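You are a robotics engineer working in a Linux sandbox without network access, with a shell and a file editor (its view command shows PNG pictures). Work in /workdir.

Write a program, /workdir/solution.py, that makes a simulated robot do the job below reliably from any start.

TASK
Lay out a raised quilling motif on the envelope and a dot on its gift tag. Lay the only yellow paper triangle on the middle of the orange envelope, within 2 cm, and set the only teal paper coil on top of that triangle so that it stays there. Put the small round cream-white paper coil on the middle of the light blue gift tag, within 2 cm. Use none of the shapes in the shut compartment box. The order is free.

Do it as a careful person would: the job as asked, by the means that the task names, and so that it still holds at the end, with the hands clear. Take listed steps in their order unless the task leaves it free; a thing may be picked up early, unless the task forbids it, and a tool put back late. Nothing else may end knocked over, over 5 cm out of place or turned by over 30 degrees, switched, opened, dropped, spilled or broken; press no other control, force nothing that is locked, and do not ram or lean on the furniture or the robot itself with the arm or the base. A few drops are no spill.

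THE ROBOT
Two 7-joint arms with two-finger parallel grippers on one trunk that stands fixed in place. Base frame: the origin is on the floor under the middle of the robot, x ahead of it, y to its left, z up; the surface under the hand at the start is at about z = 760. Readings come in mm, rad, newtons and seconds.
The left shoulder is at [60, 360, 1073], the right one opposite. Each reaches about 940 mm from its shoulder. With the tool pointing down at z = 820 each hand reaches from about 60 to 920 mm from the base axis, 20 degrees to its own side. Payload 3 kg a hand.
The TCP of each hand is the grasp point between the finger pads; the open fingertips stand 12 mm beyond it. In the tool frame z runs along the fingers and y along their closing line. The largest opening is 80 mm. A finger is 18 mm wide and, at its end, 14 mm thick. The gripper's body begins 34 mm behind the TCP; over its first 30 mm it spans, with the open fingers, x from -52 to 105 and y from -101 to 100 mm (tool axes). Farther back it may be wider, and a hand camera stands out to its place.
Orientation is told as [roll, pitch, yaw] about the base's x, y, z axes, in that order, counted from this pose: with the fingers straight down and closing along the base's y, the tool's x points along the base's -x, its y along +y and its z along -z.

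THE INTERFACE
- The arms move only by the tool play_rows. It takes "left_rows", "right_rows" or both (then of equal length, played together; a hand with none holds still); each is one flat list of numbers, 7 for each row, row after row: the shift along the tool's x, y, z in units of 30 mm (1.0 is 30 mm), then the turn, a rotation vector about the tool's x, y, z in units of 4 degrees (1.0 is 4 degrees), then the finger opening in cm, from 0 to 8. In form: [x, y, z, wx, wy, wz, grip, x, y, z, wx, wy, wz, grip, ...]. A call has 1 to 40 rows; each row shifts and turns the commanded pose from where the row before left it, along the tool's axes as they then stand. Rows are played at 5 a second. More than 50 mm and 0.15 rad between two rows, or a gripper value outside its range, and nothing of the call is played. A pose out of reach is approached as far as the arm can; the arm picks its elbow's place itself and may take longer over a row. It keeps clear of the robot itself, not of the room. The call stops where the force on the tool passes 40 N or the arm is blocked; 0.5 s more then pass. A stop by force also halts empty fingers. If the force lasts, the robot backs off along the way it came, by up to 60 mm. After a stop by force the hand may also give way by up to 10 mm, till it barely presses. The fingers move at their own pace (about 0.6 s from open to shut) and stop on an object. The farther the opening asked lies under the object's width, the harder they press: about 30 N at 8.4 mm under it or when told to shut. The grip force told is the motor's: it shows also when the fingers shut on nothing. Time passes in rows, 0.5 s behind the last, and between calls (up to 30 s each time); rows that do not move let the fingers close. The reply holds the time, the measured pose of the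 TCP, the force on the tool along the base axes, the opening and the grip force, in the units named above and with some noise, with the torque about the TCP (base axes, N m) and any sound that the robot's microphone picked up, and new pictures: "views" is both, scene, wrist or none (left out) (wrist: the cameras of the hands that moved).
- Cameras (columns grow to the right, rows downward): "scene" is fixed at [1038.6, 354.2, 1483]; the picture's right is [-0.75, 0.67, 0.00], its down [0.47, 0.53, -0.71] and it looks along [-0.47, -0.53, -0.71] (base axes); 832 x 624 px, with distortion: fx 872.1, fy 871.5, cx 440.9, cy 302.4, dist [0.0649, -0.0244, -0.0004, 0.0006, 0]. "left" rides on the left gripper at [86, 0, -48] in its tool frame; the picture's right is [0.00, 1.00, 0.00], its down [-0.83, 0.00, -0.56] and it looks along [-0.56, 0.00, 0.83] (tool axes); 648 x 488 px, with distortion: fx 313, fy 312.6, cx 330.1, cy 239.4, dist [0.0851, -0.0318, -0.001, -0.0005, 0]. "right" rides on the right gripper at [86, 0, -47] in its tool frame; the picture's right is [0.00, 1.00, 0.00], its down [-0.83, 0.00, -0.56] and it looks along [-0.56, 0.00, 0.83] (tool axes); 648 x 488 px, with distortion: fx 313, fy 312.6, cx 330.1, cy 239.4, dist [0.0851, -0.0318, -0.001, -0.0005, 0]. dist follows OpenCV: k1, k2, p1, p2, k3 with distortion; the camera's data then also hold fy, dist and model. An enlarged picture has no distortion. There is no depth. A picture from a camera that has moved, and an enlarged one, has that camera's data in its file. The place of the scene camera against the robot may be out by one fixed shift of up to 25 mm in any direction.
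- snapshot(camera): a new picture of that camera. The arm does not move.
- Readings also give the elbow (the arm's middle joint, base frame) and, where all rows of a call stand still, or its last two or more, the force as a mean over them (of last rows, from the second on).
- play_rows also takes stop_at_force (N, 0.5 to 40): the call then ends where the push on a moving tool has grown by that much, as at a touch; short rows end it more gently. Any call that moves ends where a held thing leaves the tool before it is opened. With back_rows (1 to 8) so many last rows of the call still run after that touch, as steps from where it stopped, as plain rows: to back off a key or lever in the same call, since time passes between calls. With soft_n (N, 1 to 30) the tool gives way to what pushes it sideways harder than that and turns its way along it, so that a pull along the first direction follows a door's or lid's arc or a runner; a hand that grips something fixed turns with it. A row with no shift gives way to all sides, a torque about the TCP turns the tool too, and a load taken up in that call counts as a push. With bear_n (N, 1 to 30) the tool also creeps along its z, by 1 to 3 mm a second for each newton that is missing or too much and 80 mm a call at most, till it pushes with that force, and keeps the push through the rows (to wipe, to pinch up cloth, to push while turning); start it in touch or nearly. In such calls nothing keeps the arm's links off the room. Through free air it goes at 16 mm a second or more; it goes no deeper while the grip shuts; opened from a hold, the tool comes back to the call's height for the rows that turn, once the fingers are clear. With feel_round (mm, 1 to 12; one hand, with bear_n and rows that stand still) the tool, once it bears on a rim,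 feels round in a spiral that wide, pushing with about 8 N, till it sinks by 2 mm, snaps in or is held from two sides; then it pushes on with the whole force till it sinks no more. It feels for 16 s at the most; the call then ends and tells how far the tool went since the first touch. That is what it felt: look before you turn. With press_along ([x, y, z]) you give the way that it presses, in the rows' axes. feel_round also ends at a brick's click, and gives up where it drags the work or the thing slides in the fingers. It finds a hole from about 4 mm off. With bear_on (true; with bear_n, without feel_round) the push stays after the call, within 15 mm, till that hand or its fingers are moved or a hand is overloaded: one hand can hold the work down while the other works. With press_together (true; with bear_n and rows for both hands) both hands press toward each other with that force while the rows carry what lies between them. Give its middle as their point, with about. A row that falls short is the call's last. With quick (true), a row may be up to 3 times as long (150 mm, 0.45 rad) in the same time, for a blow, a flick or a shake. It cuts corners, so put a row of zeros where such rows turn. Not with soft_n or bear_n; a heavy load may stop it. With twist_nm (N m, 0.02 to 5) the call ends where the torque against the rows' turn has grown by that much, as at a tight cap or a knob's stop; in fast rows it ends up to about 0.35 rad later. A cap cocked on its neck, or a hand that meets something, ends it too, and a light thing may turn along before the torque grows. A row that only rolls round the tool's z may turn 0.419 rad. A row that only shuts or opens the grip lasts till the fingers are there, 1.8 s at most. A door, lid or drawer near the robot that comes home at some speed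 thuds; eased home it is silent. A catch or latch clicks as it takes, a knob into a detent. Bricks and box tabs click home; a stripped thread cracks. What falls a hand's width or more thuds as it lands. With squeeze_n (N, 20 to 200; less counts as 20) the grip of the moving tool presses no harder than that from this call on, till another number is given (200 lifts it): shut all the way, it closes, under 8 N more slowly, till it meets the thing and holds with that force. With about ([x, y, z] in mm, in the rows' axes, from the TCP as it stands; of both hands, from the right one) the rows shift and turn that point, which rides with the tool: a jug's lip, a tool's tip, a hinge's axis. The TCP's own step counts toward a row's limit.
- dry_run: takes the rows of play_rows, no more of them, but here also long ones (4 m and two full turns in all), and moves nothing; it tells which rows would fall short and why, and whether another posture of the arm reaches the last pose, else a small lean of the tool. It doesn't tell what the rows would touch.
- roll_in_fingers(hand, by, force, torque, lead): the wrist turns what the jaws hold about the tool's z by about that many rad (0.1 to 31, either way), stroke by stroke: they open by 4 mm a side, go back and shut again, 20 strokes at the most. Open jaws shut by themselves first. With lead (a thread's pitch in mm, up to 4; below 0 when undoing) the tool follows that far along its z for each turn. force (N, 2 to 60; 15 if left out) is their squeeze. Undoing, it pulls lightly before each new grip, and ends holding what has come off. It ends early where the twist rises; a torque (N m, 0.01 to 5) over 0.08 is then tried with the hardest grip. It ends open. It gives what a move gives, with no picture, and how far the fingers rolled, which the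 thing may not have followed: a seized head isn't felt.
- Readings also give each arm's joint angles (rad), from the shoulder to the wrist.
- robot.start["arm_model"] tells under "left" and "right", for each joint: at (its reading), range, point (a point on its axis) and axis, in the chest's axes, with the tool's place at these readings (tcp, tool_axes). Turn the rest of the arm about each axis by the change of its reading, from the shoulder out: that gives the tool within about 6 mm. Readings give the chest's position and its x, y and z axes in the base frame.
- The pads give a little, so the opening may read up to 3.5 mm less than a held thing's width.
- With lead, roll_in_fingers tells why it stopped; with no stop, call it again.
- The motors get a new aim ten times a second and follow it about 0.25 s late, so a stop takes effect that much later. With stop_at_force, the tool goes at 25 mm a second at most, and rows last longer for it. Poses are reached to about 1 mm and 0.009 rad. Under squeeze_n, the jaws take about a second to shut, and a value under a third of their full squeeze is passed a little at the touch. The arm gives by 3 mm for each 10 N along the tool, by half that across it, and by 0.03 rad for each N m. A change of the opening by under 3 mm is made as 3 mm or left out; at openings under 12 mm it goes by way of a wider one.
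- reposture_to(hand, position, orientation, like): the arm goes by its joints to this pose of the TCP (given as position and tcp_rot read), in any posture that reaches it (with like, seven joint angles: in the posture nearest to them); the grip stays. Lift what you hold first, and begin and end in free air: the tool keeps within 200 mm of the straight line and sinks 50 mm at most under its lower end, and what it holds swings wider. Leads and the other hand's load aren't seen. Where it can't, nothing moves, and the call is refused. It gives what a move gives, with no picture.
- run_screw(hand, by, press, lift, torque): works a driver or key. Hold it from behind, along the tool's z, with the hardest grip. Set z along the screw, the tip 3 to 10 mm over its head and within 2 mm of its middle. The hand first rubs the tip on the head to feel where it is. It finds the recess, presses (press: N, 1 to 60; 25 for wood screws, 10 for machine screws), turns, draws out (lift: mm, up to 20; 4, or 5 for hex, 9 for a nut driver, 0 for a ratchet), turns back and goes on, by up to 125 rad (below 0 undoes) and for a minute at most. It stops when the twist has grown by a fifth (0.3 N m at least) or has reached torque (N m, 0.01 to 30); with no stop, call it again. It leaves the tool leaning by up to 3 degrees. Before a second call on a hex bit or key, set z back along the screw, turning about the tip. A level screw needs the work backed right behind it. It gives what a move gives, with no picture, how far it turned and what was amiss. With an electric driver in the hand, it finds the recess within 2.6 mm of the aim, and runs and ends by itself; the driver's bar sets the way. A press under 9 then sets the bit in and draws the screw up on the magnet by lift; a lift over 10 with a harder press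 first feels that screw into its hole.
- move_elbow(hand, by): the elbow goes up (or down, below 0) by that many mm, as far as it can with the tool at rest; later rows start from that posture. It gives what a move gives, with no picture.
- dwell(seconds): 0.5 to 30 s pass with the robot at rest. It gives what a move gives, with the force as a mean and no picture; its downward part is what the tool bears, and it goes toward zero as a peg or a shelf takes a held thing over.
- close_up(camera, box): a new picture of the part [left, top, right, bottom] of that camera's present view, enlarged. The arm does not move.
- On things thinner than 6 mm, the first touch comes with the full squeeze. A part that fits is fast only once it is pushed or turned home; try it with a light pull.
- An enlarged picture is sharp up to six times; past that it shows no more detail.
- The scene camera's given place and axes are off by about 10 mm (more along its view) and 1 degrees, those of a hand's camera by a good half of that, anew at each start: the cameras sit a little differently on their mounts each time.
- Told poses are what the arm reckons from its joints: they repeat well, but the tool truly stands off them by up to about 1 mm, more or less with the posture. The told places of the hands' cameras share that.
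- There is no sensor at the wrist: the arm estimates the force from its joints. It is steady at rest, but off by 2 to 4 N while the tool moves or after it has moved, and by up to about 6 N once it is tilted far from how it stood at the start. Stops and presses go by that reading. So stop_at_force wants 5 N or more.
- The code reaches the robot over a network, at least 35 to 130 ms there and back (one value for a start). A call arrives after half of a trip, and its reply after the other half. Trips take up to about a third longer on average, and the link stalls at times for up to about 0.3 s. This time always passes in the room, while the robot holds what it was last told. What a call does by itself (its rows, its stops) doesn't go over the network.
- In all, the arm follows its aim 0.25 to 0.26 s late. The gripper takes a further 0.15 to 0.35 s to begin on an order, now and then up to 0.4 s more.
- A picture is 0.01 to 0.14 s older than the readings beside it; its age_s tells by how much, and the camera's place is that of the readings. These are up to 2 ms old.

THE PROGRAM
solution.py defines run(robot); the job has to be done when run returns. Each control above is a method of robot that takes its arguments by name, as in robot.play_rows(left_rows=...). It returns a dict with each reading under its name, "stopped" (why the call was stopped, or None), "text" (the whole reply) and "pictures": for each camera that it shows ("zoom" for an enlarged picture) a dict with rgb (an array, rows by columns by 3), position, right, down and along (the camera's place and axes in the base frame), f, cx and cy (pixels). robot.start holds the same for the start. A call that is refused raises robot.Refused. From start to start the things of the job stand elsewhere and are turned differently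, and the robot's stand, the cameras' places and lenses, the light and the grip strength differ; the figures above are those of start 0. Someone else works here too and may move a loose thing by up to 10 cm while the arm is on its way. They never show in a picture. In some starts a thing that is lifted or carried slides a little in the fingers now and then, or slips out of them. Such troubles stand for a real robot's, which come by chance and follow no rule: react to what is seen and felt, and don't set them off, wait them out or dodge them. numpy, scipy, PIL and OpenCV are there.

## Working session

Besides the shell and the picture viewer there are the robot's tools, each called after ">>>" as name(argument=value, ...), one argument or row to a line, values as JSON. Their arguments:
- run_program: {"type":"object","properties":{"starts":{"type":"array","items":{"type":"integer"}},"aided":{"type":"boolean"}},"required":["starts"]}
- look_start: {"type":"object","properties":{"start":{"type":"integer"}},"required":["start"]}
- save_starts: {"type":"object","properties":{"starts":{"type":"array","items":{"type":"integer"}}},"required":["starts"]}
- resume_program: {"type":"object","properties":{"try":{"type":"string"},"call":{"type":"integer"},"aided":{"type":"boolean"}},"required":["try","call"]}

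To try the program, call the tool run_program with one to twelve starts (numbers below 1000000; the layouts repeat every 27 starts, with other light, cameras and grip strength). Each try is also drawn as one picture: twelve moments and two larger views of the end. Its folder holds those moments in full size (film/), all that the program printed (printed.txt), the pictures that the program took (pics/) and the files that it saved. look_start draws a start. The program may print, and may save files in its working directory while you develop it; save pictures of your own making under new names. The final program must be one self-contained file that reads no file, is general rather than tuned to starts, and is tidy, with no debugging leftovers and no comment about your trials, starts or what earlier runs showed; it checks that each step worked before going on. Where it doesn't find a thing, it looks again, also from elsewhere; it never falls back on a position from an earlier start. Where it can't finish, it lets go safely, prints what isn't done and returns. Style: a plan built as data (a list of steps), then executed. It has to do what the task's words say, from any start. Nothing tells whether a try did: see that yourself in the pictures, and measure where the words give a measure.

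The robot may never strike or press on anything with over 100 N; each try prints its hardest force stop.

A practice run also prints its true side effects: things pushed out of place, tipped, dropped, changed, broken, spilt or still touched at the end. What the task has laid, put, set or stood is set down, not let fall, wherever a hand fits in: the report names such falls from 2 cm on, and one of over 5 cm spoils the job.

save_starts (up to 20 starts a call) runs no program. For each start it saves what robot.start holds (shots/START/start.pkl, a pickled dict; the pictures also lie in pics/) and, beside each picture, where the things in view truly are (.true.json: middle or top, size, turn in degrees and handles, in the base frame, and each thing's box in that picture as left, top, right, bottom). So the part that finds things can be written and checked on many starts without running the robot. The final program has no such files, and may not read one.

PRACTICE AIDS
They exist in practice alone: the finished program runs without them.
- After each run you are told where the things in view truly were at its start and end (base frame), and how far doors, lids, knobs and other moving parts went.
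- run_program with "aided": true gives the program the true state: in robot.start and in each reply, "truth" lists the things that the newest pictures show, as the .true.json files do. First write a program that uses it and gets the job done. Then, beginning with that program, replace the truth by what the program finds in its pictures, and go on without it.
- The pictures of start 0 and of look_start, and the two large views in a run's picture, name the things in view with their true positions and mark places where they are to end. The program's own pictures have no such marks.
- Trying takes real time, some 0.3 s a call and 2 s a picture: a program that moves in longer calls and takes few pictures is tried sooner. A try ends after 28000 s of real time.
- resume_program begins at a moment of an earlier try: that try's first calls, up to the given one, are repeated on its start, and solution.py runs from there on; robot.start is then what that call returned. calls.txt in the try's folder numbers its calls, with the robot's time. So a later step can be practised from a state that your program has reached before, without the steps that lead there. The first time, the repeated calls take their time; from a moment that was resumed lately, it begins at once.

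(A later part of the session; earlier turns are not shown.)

View /tmp/a.png

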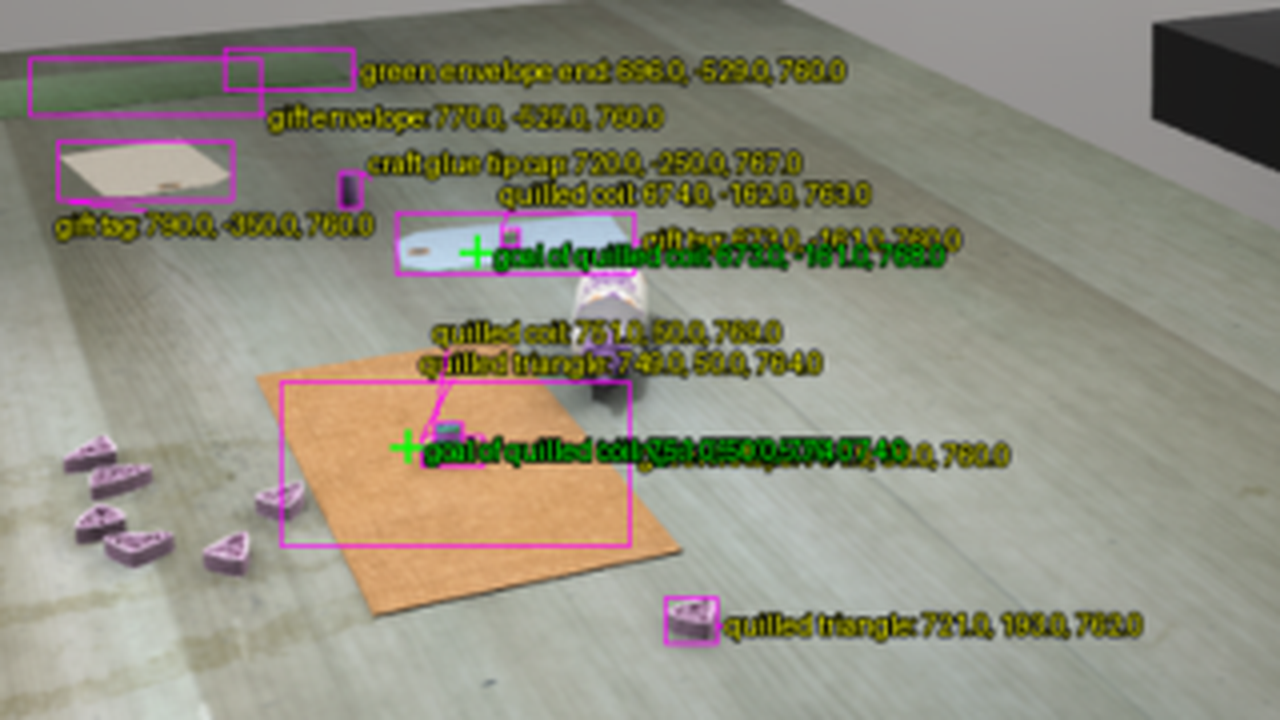

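View /tmp/b.png

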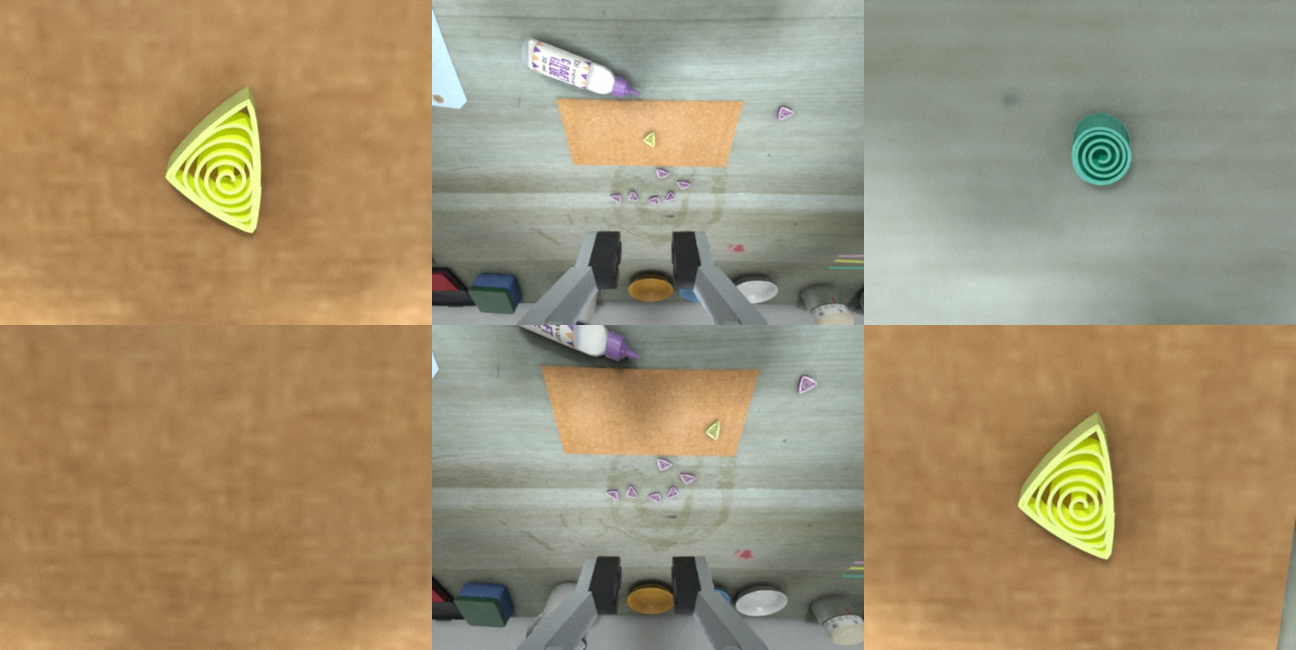

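>>> run_program(
  starts=[222,223,224,225,226,227,228,229],
)

```text
start 222: the program ran to its end; ended at 270 s after 155 calls; force stops 0; side effects: none; picture: runs/037_start222/film.png
truly, at the start (base frame, mm): quilled triangle middle [554.0, 99.0, 762.0], turned 149.0 degrees; gift envelope middle [700.0, -50.0, 760.0], turned -91.0 degrees; quilled coil middle [583.0, 192.0, 762.0], turned 88.0 degrees; quilled coil middle [468.0, -193.0, 762.0], turned -111.0 degrees; gift tag middle [624.0, -239.0, 760.0], turned 42.0 degrees; quilled triangle middle [671.0, 93.0, 762.0], turned -90.0 degrees; tweezer leg middle [664.0, 344.0, 765.0], turned to -0.0 degrees (shut 0.0, open 6.0); craft tweezers middle [670.0, 344.0, 765.0], turned -78.0 degrees; craft glue tip cap middle [670.0, -350.0, 767.0], turned -90.0 degrees; orange envelope end middle [701.0, 24.0, 760.0], turned to 0.1 degrees (shut 0.0, open 70.0); craft glue bottle middle [628.0, -115.0, 772.0], turned -20.0 degrees; quilled triangle middle [773.0, 317.0, 766.0], turned -90.0 degrees; quilled triangle middle [775.0, 344.0, 766.0], turned -90.0 degrees; craft glue nozzle middle [643.0, -72.0, 772.0], turned -20.0 degrees; quilled triangle middle [798.0, 315.0, 766.0], turned -90.0 degrees; orange envelope flap middle [699.0, -134.0, 760.0], turned to -0.0 degrees (shut 0.0, open 178.0)
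truly, at the end (base frame, mm): quilled triangle middle [699.0, -50.0, 764.0], turned 157.0 degrees; gift envelope middle [700.0, -50.0, 760.0], turned -91.0 degrees; quilled coil middle [699.0, -51.0, 769.0], turned 89.0 degrees; quilled coil middle [624.0, -239.0, 763.0], turned -119.0 degrees; gift tag middle [624.0, -239.0, 760.0], turned 42.0 degrees; craft tweezers middle [670.0, 344.0, 765.0], turned -78.0 degrees; tweezer leg middle [664.0, 344.0, 765.0], turned to -0.0 degrees (shut 0.0, open 6.0); craft glue tip cap middle [670.0, -350.0, 767.0], turned -90.0 degrees; green envelope end middle [646.0, -629.0, 760.0], turned to 0.1 degrees (shut 0.0, open 70.0); gift tag middle [740.0, -450.0, 760.0], turned -82.0 degrees; gift envelope middle [720.0, -625.0, 760.0], turned 3.0 degrees; quilled triangle middle [777.0, 408.0, 766.0], turned -90.0 degrees; quilled triangle middle [775.0, 381.0, 766.0], turned -90.0 degrees; quilled triangle middle [775.0, 344.0, 766.0], turned -90.0 degrees; quilled triangle middle [773.0, 317.0, 766.0], turned -90.0 degrees; quilled triangle middle [802.0, 406.0, 766.0], turned -90.0 degrees
truly, parts that move: tweezer leg turns from 0 (shut) to 6 (open) degrees: -0 at the start, -0 to -0 on the way, -0 at the end; orange envelope end turns from 0 (shut) to 70 (open) degrees: 0.1 at the start, -0.6 to 0.1 on the way, -0.6 at the end; orange envelope flap turns from 0 (shut) to 178 (open) degrees: -0 at the start, -0 to -0 on the way, -0 at the end; green envelope end turns from 0 (shut) to 70 (open) degrees: 0.1 at the start, 0.1 to 0.1 on the way, 0.1 at the end; orange envelope end turns from 0 (shut) to 70 (open) degrees: -0.6 at the start, -0.6 to -0.6 on the way, -0.6 at the end; orange envelope end turns from 0 (shut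) to 70 (open) degrees: 0.1 at the start, 0 to 0.1 on the way, 0.1 at the end; orange envelope end turns from 0 (shut) to 70 (open) degrees: -1.1 at the start, -1.1 to -0.5 on the way, -0.6 at the end; compartment box lid turns from 0 (shut) to 115 (open) degrees: -0 at the start, -0 to -0 on the way, -0 at the end
Done: the motif is on the envelope and the dot is on the tag.

start 223: the program ran to its end; ended at 284 s after 150 calls; force stops 0; side effects: none; picture: runs/037_start223/film.png
truly, at the start (base frame, mm): quilled triangle middle [644.0, 175.0, 762.0], turned -169.0 degrees; gift envelope middle [750.0, 0.0, 760.0], turned -91.0 degrees; quilled coil middle [673.0, 201.0, 762.0], turned -8.0 degrees; quilled coil middle [389.0, -226.0, 762.0], turned 155.0 degrees; gift tag middle [704.0, -160.0, 760.0], turned 178.0 degrees; craft glue bottle middle [678.0, -65.0, 772.0], turned -20.0 degrees; craft glue tip cap middle [720.0, -300.0, 767.0], turned -90.0 degrees; quilled triangle middle [721.0, 143.0, 762.0], turned -90.0 degrees; craft glue nozzle middle [693.0, -22.0, 772.0], turned -20.0 degrees; orange envelope flap middle [749.0, -84.0, 760.0], turned to -0.0 degrees (shut 0.0, open 178.0); orange envelope end middle [749.0, -74.0, 761.0], turned to -0.6 degrees (shut 0.0, open 70.0); tweezer leg middle [714.0, 394.0, 765.0], turned to -0.0 degrees (shut 0.0, open 6.0); orange envelope end middle [751.0, 74.0, 760.0], turned to 0.1 degrees (shut 0.0, open 70.0); craft tweezers middle [720.0, 394.0, 765.0], turned -78.0 degrees; gift tag middle [790.0, -400.0, 760.0], turned -82.0 degrees; quilled triangle middle [824.0, 45.0, 762.0], turned -90.0 degrees
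truly, at the end (base frame, mm): quilled triangle middle [749.0, 0.0, 764.0], turned 157.0 degrees; gift envelope middle [750.0, 0.0, 760.0], turned -91.0 degrees; quilled coil middle [750.0, -1.0, 769.0], turned -9.0 degrees; quilled coil middle [704.0, -159.0, 763.0], turned 158.0 degrees; gift tag middle [704.0, -160.0, 760.0], turned 178.0 degrees; tweezer leg middle [714.0, 394.0, 765.0], turned to -0.0 degrees (shut 0.0, open 6.0); craft tweezers middle [720.0, 394.0, 765.0], turned -78.0 degrees; green envelope end middle [696.0, -579.0, 760.0], turned to 0.1 degrees (shut 0.0, open 70.0); craft glue tip cap middle [720.0, -300.0, 767.0], turned -90.0 degrees; felt pen middle [726.0, 612.0, 765.0], turned -16.0 degrees; gift tag middle [790.0, -400.0, 760.0], turned -82.0 degrees; gift envelope middle [770.0, -575.0, 760.0], turned 3.0 degrees
truly, parts that move: orange envelope flap turns from 0 (shut) to 178 (open) degrees: -0 at the start, -0 to -0 on the way, -0 at the end; orange envelope end turns from 0 (shut) to 70 (open) degrees: -0.6 at the start, -0.6 to -0.6 on the way, -0.6 at the end; tweezer leg turns from 0 (shut) to 6 (open) degrees: -0 at the start, -0 to -0 on the way, -0 at the end; orange envelope end turns from 0 (shut) to 70 (open) degrees: 0.1 at the start, 0 to 0.1 on the way, 0.1 at the end; orange envelope end turns from 0 (shut) to 70 (open) degrees: 0.1 at the start, -0.6 to 0.1 on the way, 0.1 at the end; green envelope end turns from 0 (shut) to 70 (open) degrees: 0.1 at the start, 0.1 to 0.1 on the way, 0.1 at the end; orange envelope end turns from 0 (shut) to 70 (open) degrees: -1.1 at the start, -1.1 to -0.5 on the way, -0.6 at the end
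Done: the motif is on the envelope and the dot is on the tag.

start 224: the program ran to its end; ended at 281 s after 152 calls; force stops 0; side effects: none; picture: runs/037_start224/film.png
truly, at the start (base frame, mm): quilled triangle middle [591.0, 129.0, 762.0], turned -44.0 degrees; gift envelope middle [700.0, 0.0, 760.0], turned -91.0 degrees; quilled coil middle [561.0, 276.0, 762.0], turned 33.0 degrees; quilled coil middle [394.0, -180.0, 762.0], turned -64.0 degrees; gift tag middle [800.0, -210.0, 760.0], turned -153.0 degrees; craft glue tip cap middle [670.0, -300.0, 767.0], turned -90.0 degrees; tweezer leg middle [664.0, 394.0, 765.0], turned to -0.0 degrees (shut 0.0, open 6.0); craft tweezers middle [670.0, 394.0, 765.0], turned -78.0 degrees; gift tag middle [740.0, -400.0, 760.0], turned -82.0 degrees; craft glue bottle middle [628.0, -65.0, 772.0], turned -20.0 degrees; quilled triangle middle [774.0, 367.0, 766.0], turned -90.0 degrees; orange envelope flap middle [699.0, -84.0, 760.0], turned to -0.0 degrees (shut 0.0, open 178.0); quilled triangle middle [775.0, 394.0, 766.0], turned -90.0 degrees; orange envelope end middle [699.0, -74.0, 761.0], turned to -0.6 degrees (shut 0.0, open 70.0); quilled triangle middle [798.0, 365.0, 766.0], turned -90.0 degrees; quilled triangle middle [671.0, 143.0, 762.0], turned -90.0 degrees
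truly, at the end (base frame, mm): quilled triangle middle [702.0, -2.0, 764.0], turned -23.0 degrees; gift envelope middle [700.0, 0.0, 760.0], turned -91.0 degrees; quilled coil middle [700.0, -1.0, 769.0], turned 33.0 degrees; quilled coil middle [800.0, -210.0, 763.0], turned -64.0 degrees; gift tag middle [800.0, -210.0, 760.0], turned -153.0 degrees; tweezer leg middle [664.0, 394.0, 765.0], turned to -0.0 degrees (shut 0.0, open 6.0); craft tweezers middle [670.0, 394.0, 765.0], turned -78.0 degrees; green envelope end middle [646.0, -579.0, 760.0], turned to 0.1 degrees (shut 0.0, open 70.0); craft glue tip cap middle [670.0, -300.0, 767.0], turned -90.0 degrees; gift tag middle [740.0, -400.0, 760.0], turned -82.0 degrees; gift envelope middle [720.0, -575.0, 760.0], turned 3.0 degrees; quilled triangle middle [802.0, 456.0, 766.0], turned -90.0 degrees; quilled triangle middle [803.0, 434.0, 766.0], turned -90.0 degrees; compartment box lid middle [818.0, 445.0, 783.0], turned to -0.0 degrees (shut 0.0, open 115.0); quilled triangle middle [804.0, 523.0, 766.0], turned -90.0 degrees; green envelope end middle [794.0, -571.0, 761.0], turned to -0.6 degrees (shut 0.0, open 70.0)
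truly, parts that move: tweezer leg turns from 0 (shut) to 6 (open) degrees: -0 at the start, -0 to -0 on the way, -0 at the end; orange envelope flap turns from 0 (shut) to 178 (open) degrees: -0 at the start, -0 to -0 on the way, -0 at the end; orange envelope end turns from 0 (shut) to 70 (open) degrees: -0.6 at the start, -0.6 to 0.1 on the way, -0.6 at the end; green envelope end turns from 0 (shut) to 70 (open) degrees: 0.1 at the start, 0.1 to 0.1 on the way, 0.1 at the end; compartment box lid turns from 0 (shut) to 115 (open) degrees: -0 at the start, -0 to -0 on the way, -0 at the end; green envelope end turns from 0 (shut) to 70 (open) degrees: 0.1 at the start, 0.1 to 0.1 on the way, 0.1 at the end; green envelope end turns from 0 (shut) to 70 (open) degrees: -0.6 at the start, -0.6 to -0.6 on the way, -0.6 at the end; orange envelope end turns from 0 (shut) to 70 (open) degrees: -0.6 at the start, -1.1 to -0.5 on the way, -0.6 at the end
Done: the motif is on the envelope and the dot is on the tag.

start 225: the program ran to its end; ended at 275 s after 159 calls; force stops 0; side effects: none; picture: runs/037_start225/film.png
truly, at the start (base frame, mm): quilled triangle middle [458.0, 144.0, 762.0], turned 78.0 degrees; gift envelope middle [700.0, 50.0, 760.0], turned -91.0 degrees; quilled coil middle [552.0, 67.0, 762.0], turned 148.0 degrees; quilled coil middle [520.0, -50.0, 762.0], turned -90.0 degrees; gift tag middle [693.0, -140.0, 760.0], turned -164.0 degrees; quilled triangle middle [671.0, 193.0, 762.0], turned -90.0 degrees; tweezer leg middle [664.0, 444.0, 765.0], turned to -0.0 degrees (shut 0.0, open 6.0); craft tweezers middle [670.0, 444.0, 765.0], turned -78.0 degrees; quilled triangle middle [774.0, 417.0, 766.0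], turned -90.0 degrees; quilled triangle middle [775.0, 444.0, 766.0], turned -90.0 degrees; quilled triangle middle [798.0, 415.0, 766.0], turned -90.0 degrees; orange envelope end middle [701.0, 124.0, 760.0], turned to 0.1 degrees (shut 0.0, open 70.0); craft glue tip cap middle [670.0, -250.0, 767.0], turned -90.0 degrees; quilled triangle middle [775.0, 481.0, 766.0], turned -90.0 degrees; quilled coil middle [838.0, 422.0, 766.0], turned -90.0 degrees; quilled triangle middle [803.0, 484.0, 766.0], turned -90.0 degrees
truly, at the end (base frame, mm): quilled triangle middle [699.0, 51.0, 764.0], turned 156.0 degrees; gift envelope middle [700.0, 50.0, 760.0], turned -91.0 degrees; quilled coil middle [700.0, 50.0, 769.0], turned 174.0 degrees; quilled coil middle [693.0, -140.0, 763.0], turned -90.0 degrees; gift tag middle [693.0, -140.0, 760.0], turned -164.0 degrees; green envelope end middle [646.0, -529.0, 760.0], turned to 0.1 degrees (shut 0.0, open 70.0); gift envelope middle [720.0, -525.0, 760.0], turned 3.0 degrees; craft glue tip cap middle [670.0, -250.0, 767.0], turned -90.0 degrees; gift tag middle [740.0, -350.0, 760.0], turned -82.0 degrees; quilled triangle middle [671.0, 193.0, 762.0], turned -90.0 degrees; green envelope end middle [794.0, -521.0, 761.0], turned to -0.6 degrees (shut 0.0, open 70.0); compartment box middle [822.0, 495.0, 772.0], turned -90.0 degrees
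truly, parts that move: tweezer leg turns from 0 (shut) to 6 (open) degrees: -0 at the start, -0 to -0 on the way, -0 at the end; orange envelope end turns from 0 (shut) to 70 (open) degrees: 0.1 at the start, -0.6 to 0.1 on the way, -0.6 at the end; green envelope end turns from 0 (shut) to 70 (open) degrees: 0.1 at the start, 0.1 to 0.1 on the way, 0.1 at the end; green envelope end turns from 0 (shut) to 70 (open) degrees: -0.6 at the start, -0.6 to -0.6 on the way, -0.6 at the end; orange envelope end turns from 0 (shut) to 70 (open) degrees: 0.1 at the start, 0 to 0.1 on the way, 0.1 at the end; green envelope end turns from 0 (shut) to 70 (open) degrees: 0.1 at the start, 0.1 to 0.1 on the way, 0.1 at the end; orange envelope end turns from 0 (shut) to 70 (open) degrees: -0.6 at the start, -1.1 to -0.5 on the way, -0.6 at the end; orange envelope flap turns from 0 (shut) to 178 (open) degrees: -0 at the start, -0 to -0 on the way, -0 at the end
Setback: the teal coil slipped out of the fingers.
Done: the motif is on the envelope and the dot is on the tag.

start 226: the program ran to its end; ended at 268 s after 161 calls; force stops 0; side effects: none; picture: runs/037_start226/film.png
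truly, at the start (base frame, mm): quilled triangle middle [420.0, 168.0, 762.0], turned -41.0 degrees; gift envelope middle [700.0, 50.0, 760.0], turned -91.0 degrees; quilled coil middle [542.0, 49.0, 762.0], turned 170.0 degrees; quilled coil middle [480.0, -75.0, 762.0], turned 96.0 degrees; gift tag middle [688.0, -179.0, 760.0], turned -82.0 degrees; craft glue tip cap middle [670.0, -250.0, 767.0], turned -90.0 degrees; gift tag middle [740.0, -350.0, 760.0], turned -82.0 degrees; quilled triangle middle [671.0, 193.0, 762.0], turned -90.0 degrees; tweezer leg middle [664.0, 444.0, 765.0], turned to -0.0 degrees (shut 0.0, open 6.0); craft tweezers middle [670.0, 444.0, 765.0], turned -78.0 degrees; orange envelope end middle [701.0, 124.0, 760.0], turned to 0.1 degrees (shut 0.0, open 70.0); craft glue bottle middle [628.0, -15.0, 772.0], turned -20.0 degrees; orange envelope flap middle [699.0, -34.0, 760.0], turned to -0.0 degrees (shut 0.0, open 178.0); green envelope end middle [646.0, -529.0, 760.0], turned to 0.1 degrees (shut 0.0, open 70.0); orange envelope end middle [699.0, -24.0, 761.0], turned to -0.6 degrees (shut 0.0, open 70.0); gift envelope middle [720.0, -525.0, 760.0], turned 3.0 degrees
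truly, at the end (base frame, mm): quilled triangle middle [701.0, 49.0, 764.0], turned -24.0 degrees; gift envelope middle [700.0, 50.0, 760.0], turned -91.0 degrees; quilled coil middle [700.0, 50.0, 769.0], turned 170.0 degrees; quilled coil middle [688.0, -180.0, 763.0], turned 92.0 degrees; gift tag middle [688.0, -179.0, 760.0], turned -82.0 degrees; green envelope end middle [646.0, -529.0, 760.0], turned to 0.1 degrees (shut 0.0, open 70.0); gift envelope middle [720.0, -525.0, 760.0], turned 3.0 degrees; craft glue tip cap middle [670.0, -250.0, 767.0], turned -90.0 degrees; gift tag middle [740.0, -350.0, 760.0], turned -82.0 degrees; quilled triangle middle [671.0, 193.0, 762.0], turned -90.0 degrees; green envelope end middle [794.0, -521.0, 761.0], turned to -0.6 degrees (shut 0.0, open 70.0); compartment box middle [822.0, 495.0, 772.0], turned -90.0 degrees
truly, parts that move: tweezer leg turns from 0 (shut) to 6 (open) degrees: -0 at the start, -0 to -0 on the way, -0 at the end; orange envelope end turns from 0 (shut) to 70 (open) degrees: 0.1 at the start, 0 to 0.1 on the way, 0.1 at the end; orange envelope flap turns from 0 (shut) to 178 (open) degrees: -0 at the start, -0 to -0 on the way, -0 at the end; green envelope end turns from 0 (shut) to 70 (open) degrees: 0.1 at the start, -0.6 to 0.1 on the way, -0.6 at the end; orange envelope end turns from 0 (shut) to 70 (open) degrees: -0.6 at the start, -1.1 to -0.5 on the way, -0.6 at the end; orange envelope end turns from 0 (shut) to 70 (open) degrees: 0.1 at the start, -0.6 to 0.1 on the way, -0.6 at the end; green envelope end turns from 0 (shut) to 70 (open) degrees: 0.1 at the start, 0.1 to 0.1 on the way, 0.1 at the end; green envelope end turns from 0 (shut) to 70 (open) degrees: -0.6 at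 the start, -0.6 to -0.6 on the way, -0.6 at the end
Setback: the yellow triangle slipped out of the fingers.
Done: the motif is on the envelope and the dot is on the tag.

start 227: the program ran to its end; ended at 259 s after 145 calls; force stops 0; side effects: none; picture: runs/037_start227/film.png
truly, at the start (base frame, mm): quilled triangle middle [619.0, 194.0, 762.0], turned 41.0 degrees; gift envelope middle [700.0, 50.0, 760.0], turned -91.0 degrees; quilled coil middle [562.0, 57.0, 762.0], turned 123.0 degrees; quilled coil middle [520.0, -50.0, 762.0], turned -90.0 degrees; gift tag middle [754.0, -252.0, 760.0], turned -35.0 degrees; quilled triangle middle [671.0, 193.0, 762.0], turned -90.0 degrees; orange envelope end middle [701.0, 124.0, 760.0], turned to 0.1 degrees (shut 0.0, open 70.0); craft glue nozzle middle [643.0, 28.0, 772.0], turned -20.0 degrees; quilled triangle middle [774.0, 95.0, 762.0], turned -90.0 degrees; quilled triangle middle [753.0, 66.0, 762.0], turned -90.0 degrees; quilled triangle middle [794.0, 78.0, 762.0], turned -90.0 degrees; tweezer leg middle [664.0, 444.0, 765.0], turned to -0.0 degrees (shut 0.0, open 6.0); craft glue tip cap middle [670.0, -250.0, 767.0], turned -90.0 degrees; craft glue bottle middle [628.0, -15.0, 772.0], turned -20.0 degrees; craft tweezers middle [670.0, 444.0, 765.0], turned -78.0 degrees; quilled triangle middle [774.0, 417.0, 766.0], turned -90.0 degrees
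truly, at the end (base frame, mm): quilled triangle middle [702.0, 48.0, 764.0], turned -22.0 degrees; gift envelope middle [700.0, 50.0, 760.0], turned -91.0 degrees; quilled coil middle [700.0, 48.0, 769.0], turned 122.0 degrees; quilled coil middle [754.0, -253.0, 763.0], turned -90.0 degrees; gift tag middle [754.0, -252.0, 760.0], turned -35.0 degrees; tweezer leg middle [664.0, 444.0, 765.0], turned to -0.0 degrees (shut 0.0, open 6.0); green envelope end middle [646.0, -529.0, 760.0], turned to 0.1 degrees (shut 0.0, open 70.0); craft tweezers middle [670.0, 444.0, 765.0], turned -78.0 degrees; gift envelope middle [720.0, -525.0, 760.0], turned 3.0 degrees; craft glue tip cap middle [670.0, -250.0, 767.0], turned -90.0 degrees; felt pen middle [676.0, 662.0, 765.0], turned -16.0 degrees; gift tag middle [740.0, -350.0, 760.0], turned -82.0 degrees; quilled triangle middle [775.0, 444.0, 766.0], turned -90.0 degrees; quilled triangle middle [778.0, 508.0, 766.0], turned -90.0 degrees; quilled triangle middle [671.0, 193.0, 762.0], turned -90.0 degrees; pen cap middle [728.0, 647.0, 765.0], turned -16.0 degrees
truly, parts that move: orange envelope end turns from 0 (shut) to 70 (open) degrees: 0.1 at the start, -0.6 to 0.1 on the way, -0.6 at the end; tweezer leg turns from 0 (shut) to 6 (open) degrees: -0 at the start, -0 to -0 on the way, -0 at the end; green envelope end turns from 0 (shut) to 70 (open) degrees: 0.1 at the start, 0.1 to 0.1 on the way, 0.1 at the end; green envelope end turns from 0 (shut) to 70 (open) degrees: -0.6 at the start, -0.6 to -0.6 on the way, -0.6 at the end; orange envelope end turns from 0 (shut) to 70 (open) degrees: 0.1 at the start, 0 to 0.1 on the way, 0.1 at the end; green envelope end turns from 0 (shut) to 70 (open) degrees: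 0.1 at the start, -0.6 to 0.1 on the way, 0.1 at the end; orange envelope end turns from 0 (shut) to 70 (open) degrees: -0.6 at the start, -1.1 to -0.5 on the way, -0.6 at the end; orange envelope flap turns from 0 (shut) to 178 (open) degrees: -0 at the start, -0 to -0 on the way, -0 at the end
Done: the motif is on the envelope and the dot is on the tag.

start 228: the program ran to its end; ended at 245 s after 145 calls; force stops 0; side effects: none; picture: runs/037_start228/film.png
truly, at the start (base frame, mm): quilled triangle middle [501.0, 205.0, 762.0], turned 119.0 degrees; gift envelope middle [650.0, 50.0, 760.0], turned -91.0 degrees; quilled coil middle [497.0, 288.0, 762.0], turned -30.0 degrees; quilled coil middle [428.0, -88.0, 762.0], turned 129.0 degrees; gift tag middle [605.0, -180.0, 760.0], turned 94.0 degrees; craft glue tip cap middle [620.0, -250.0, 767.0], turned -90.0 degrees; tweezer leg middle [614.0, 444.0, 765.0], turned to -0.0 degrees (shut 0.0, open 6.0); quilled triangle middle [621.0, 193.0, 762.0], turned -90.0 degrees; craft tweezers middle [620.0, 444.0, 765.0], turned -78.0 degrees; quilled triangle middle [723.0, 417.0, 766.0], turned -90.0 degrees; quilled triangle middle [725.0, 444.0, 766.0], turned -90.0 degrees; quilled triangle middle [748.0, 415.0, 766.0], turned -90.0 degrees; gift tag middle [690.0, -350.0, 760.0], turned -82.0 degrees; quilled triangle middle [725.0, 481.0, 766.0], turned -90.0 degrees; orange envelope end middle [651.0, 124.0, 760.0], turned to 0.1 degrees (shut 0.0, open 70.0); quilled coil middle [788.0, 422.0, 766.0], turned -90.0 degrees
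truly, at the end (base frame, mm): quilled triangle middle [649.0, 51.0, 764.0], turned 157.0 degrees; gift envelope middle [650.0, 50.0, 760.0], turned -91.0 degrees; quilled coil middle [650.0, 50.0, 769.0], turned -30.0 degrees; quilled coil middle [604.0, -180.0, 763.0], turned 111.0 degrees; gift tag middle [605.0, -180.0, 760.0], turned 95.0 degrees; tweezer leg middle [614.0, 444.0, 765.0], turned to -0.0 degrees (shut 0.0, open 6.0); craft tweezers middle [620.0, 444.0, 765.0], turned -78.0 degrees; green envelope end middle [596.0, -529.0, 760.0], turned to 0.1 degrees (shut 0.0, open 70.0); gift envelope middle [670.0, -525.0, 760.0], turned 3.0 degrees; craft glue tip cap middle [620.0, -250.0, 767.0], turned -90.0 degrees; gift tag middle [690.0, -350.0, 760.0], turned -82.0 degrees; green envelope end middle [744.0, -521.0, 761.0], turned to -0.6 degrees (shut 0.0, open 70.0); quilled triangle middle [621.0, 193.0, 762.0], turned -90.0 degrees; compartment box middle [772.0, 495.0, 772.0], turned -90.0 degrees
truly, parts that move: tweezer leg turns from 0 (shut) to 6 (open) degrees: -0 at the start, -0 to -0 on the way, -0 at the end; orange envelope end turns from 0 (shut) to 70 (open) degrees: 0.1 at the start, -0.6 to 0.1 on the way, -0.6 at the end; green envelope end turns from 0 (shut) to 70 (open) degrees: 0.1 at the start, 0.1 to 0.1 on the way, 0.1 at the end; green envelope end turns from 0 (shut) to 70 (open) degrees: 0.1 at the start, 0.1 to 0.1 on the way, 0.1 at the end; green envelope end turns from 0 (shut) to 70 (open) degrees: -0.6 at the start, -0.6 to -0.6 on the way, -0.6 at the end; orange envelope end turns from 0 (shut) to 70 (open) degrees: 0.1 at the start, 0 to 0.1 on the way, 0.1 at the end; orange envelope end turns from 0 (shut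) to 70 (open) degrees: -0.6 at the start, -1.1 to -0.5 on the way, -0.6 at the end; orange envelope flap turns from 0 (shut) to 178 (open) degrees: -0 at the start, -0 to -0 on the way, -0 at the end
Done: the motif is on the envelope and the dot is on the tag.

start 229: the program ran to its end; ended at 279 s after 144 calls; force stops 0; side effects: none; picture: runs/037_start229/film.png
truly, at the start (base frame, mm): quilled triangle middle [633.0, 102.0, 762.0], turned 156.0 degrees; gift envelope middle [750.0, -50.0, 760.0], turned -91.0 degrees; quilled coil middle [663.0, 195.0, 762.0], turned 41.0 degrees; quilled coil middle [542.0, -159.0, 762.0], turned -7.0 degrees; gift tag middle [643.0, -319.0, 760.0], turned -2.0 degrees; tweezer leg middle [714.0, 344.0, 765.0], turned to -0.0 degrees (shut 0.0, open 6.0); craft tweezers middle [720.0, 344.0, 765.0], turned -78.0 degrees; quilled triangle middle [721.0, 93.0, 762.0], turned -90.0 degrees; craft glue bottle middle [678.0, -115.0, 772.0], turned -20.0 degrees; quilled triangle middle [848.0, 315.0, 766.0], turned -90.0 degrees; craft glue nozzle middle [693.0, -72.0, 772.0], turned -20.0 degrees; orange envelope end middle [751.0, 24.0, 760.0], turned to 0.1 degrees (shut 0.0, open 70.0); quilled triangle middle [853.0, 384.0, 766.0], turned -90.0 degrees; quilled triangle middle [852.0, 406.0, 766.0], turned -90.0 degrees; compartment box lid middle [868.0, 395.0, 783.0], turned to -0.0 degrees (shut 0.0, open 115.0); compartment box middle [872.0, 395.0, 772.0], turned -90.0 degrees
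truly, at the end (base frame, mm): quilled triangle middle [742.0, -47.0, 764.0], turned 157.0 degrees; gift envelope middle [750.0, -50.0, 760.0], turned -91.0 degrees; quilled coil middle [744.0, -48.0, 769.0], turned 45.0 degrees; quilled coil middle [643.0, -319.0, 763.0], turned -5.0 degrees; gift tag middle [643.0, -319.0, 760.0], turned -2.0 degrees; craft tweezers middle [720.0, 344.0, 765.0], turned -78.0 degrees; tweezer leg middle [714.0, 344.0, 765.0], turned to -0.0 degrees (shut 0.0, open 6.0); craft glue tip cap middle [720.0, -350.0, 767.0], turned -90.0 degrees; green envelope end middle [696.0, -629.0, 760.0], turned to 0.1 degrees (shut 0.0, open 70.0); gift tag middle [790.0, -450.0, 760.0], turned -82.0 degrees; gift envelope middle [770.0, -625.0, 760.0], turned 3.0 degrees
truly, parts that move: tweezer leg turns from 0 (shut) to 6 (open) degrees: -0 at the start, -0 to -0 on the way, -0 at the end; orange envelope end turns from 0 (shut) to 70 (open) degrees: 0.1 at the start, -0.6 to 0.1 on the way, -0.6 at the end; compartment box lid turns from 0 (shut) to 115 (open) degrees: -0 at the start, -0 to -0 on the way, -0 at the end; green envelope end turns from 0 (shut) to 70 (open) degrees: 0.1 at the start, 0.1 to 0.1 on the way, 0.1 at the end; orange envelope end turns from 0 (shut) to 70 (open) degrees: -0.6 at the start, -1.1 to -0.5 on the way, -0.6 at the end; orange envelope end turns from 0 (shut) to 70 (open) degrees: 0.1 at the start, 0 to 0.1 on the way, 0.1 at the end; orange envelope flap turns from 0 (shut) to 178 (open) degrees: -0 at the start, -0 to -0 on the way, -0 at the end; orange envelope end turns from 0 (shut) to 70 (open) degrees: -1.1 at the start, -1.1 to -0.6 on the way, -0.6 at the end
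Done: the motif is on the envelope and the dot is on the tag.
```

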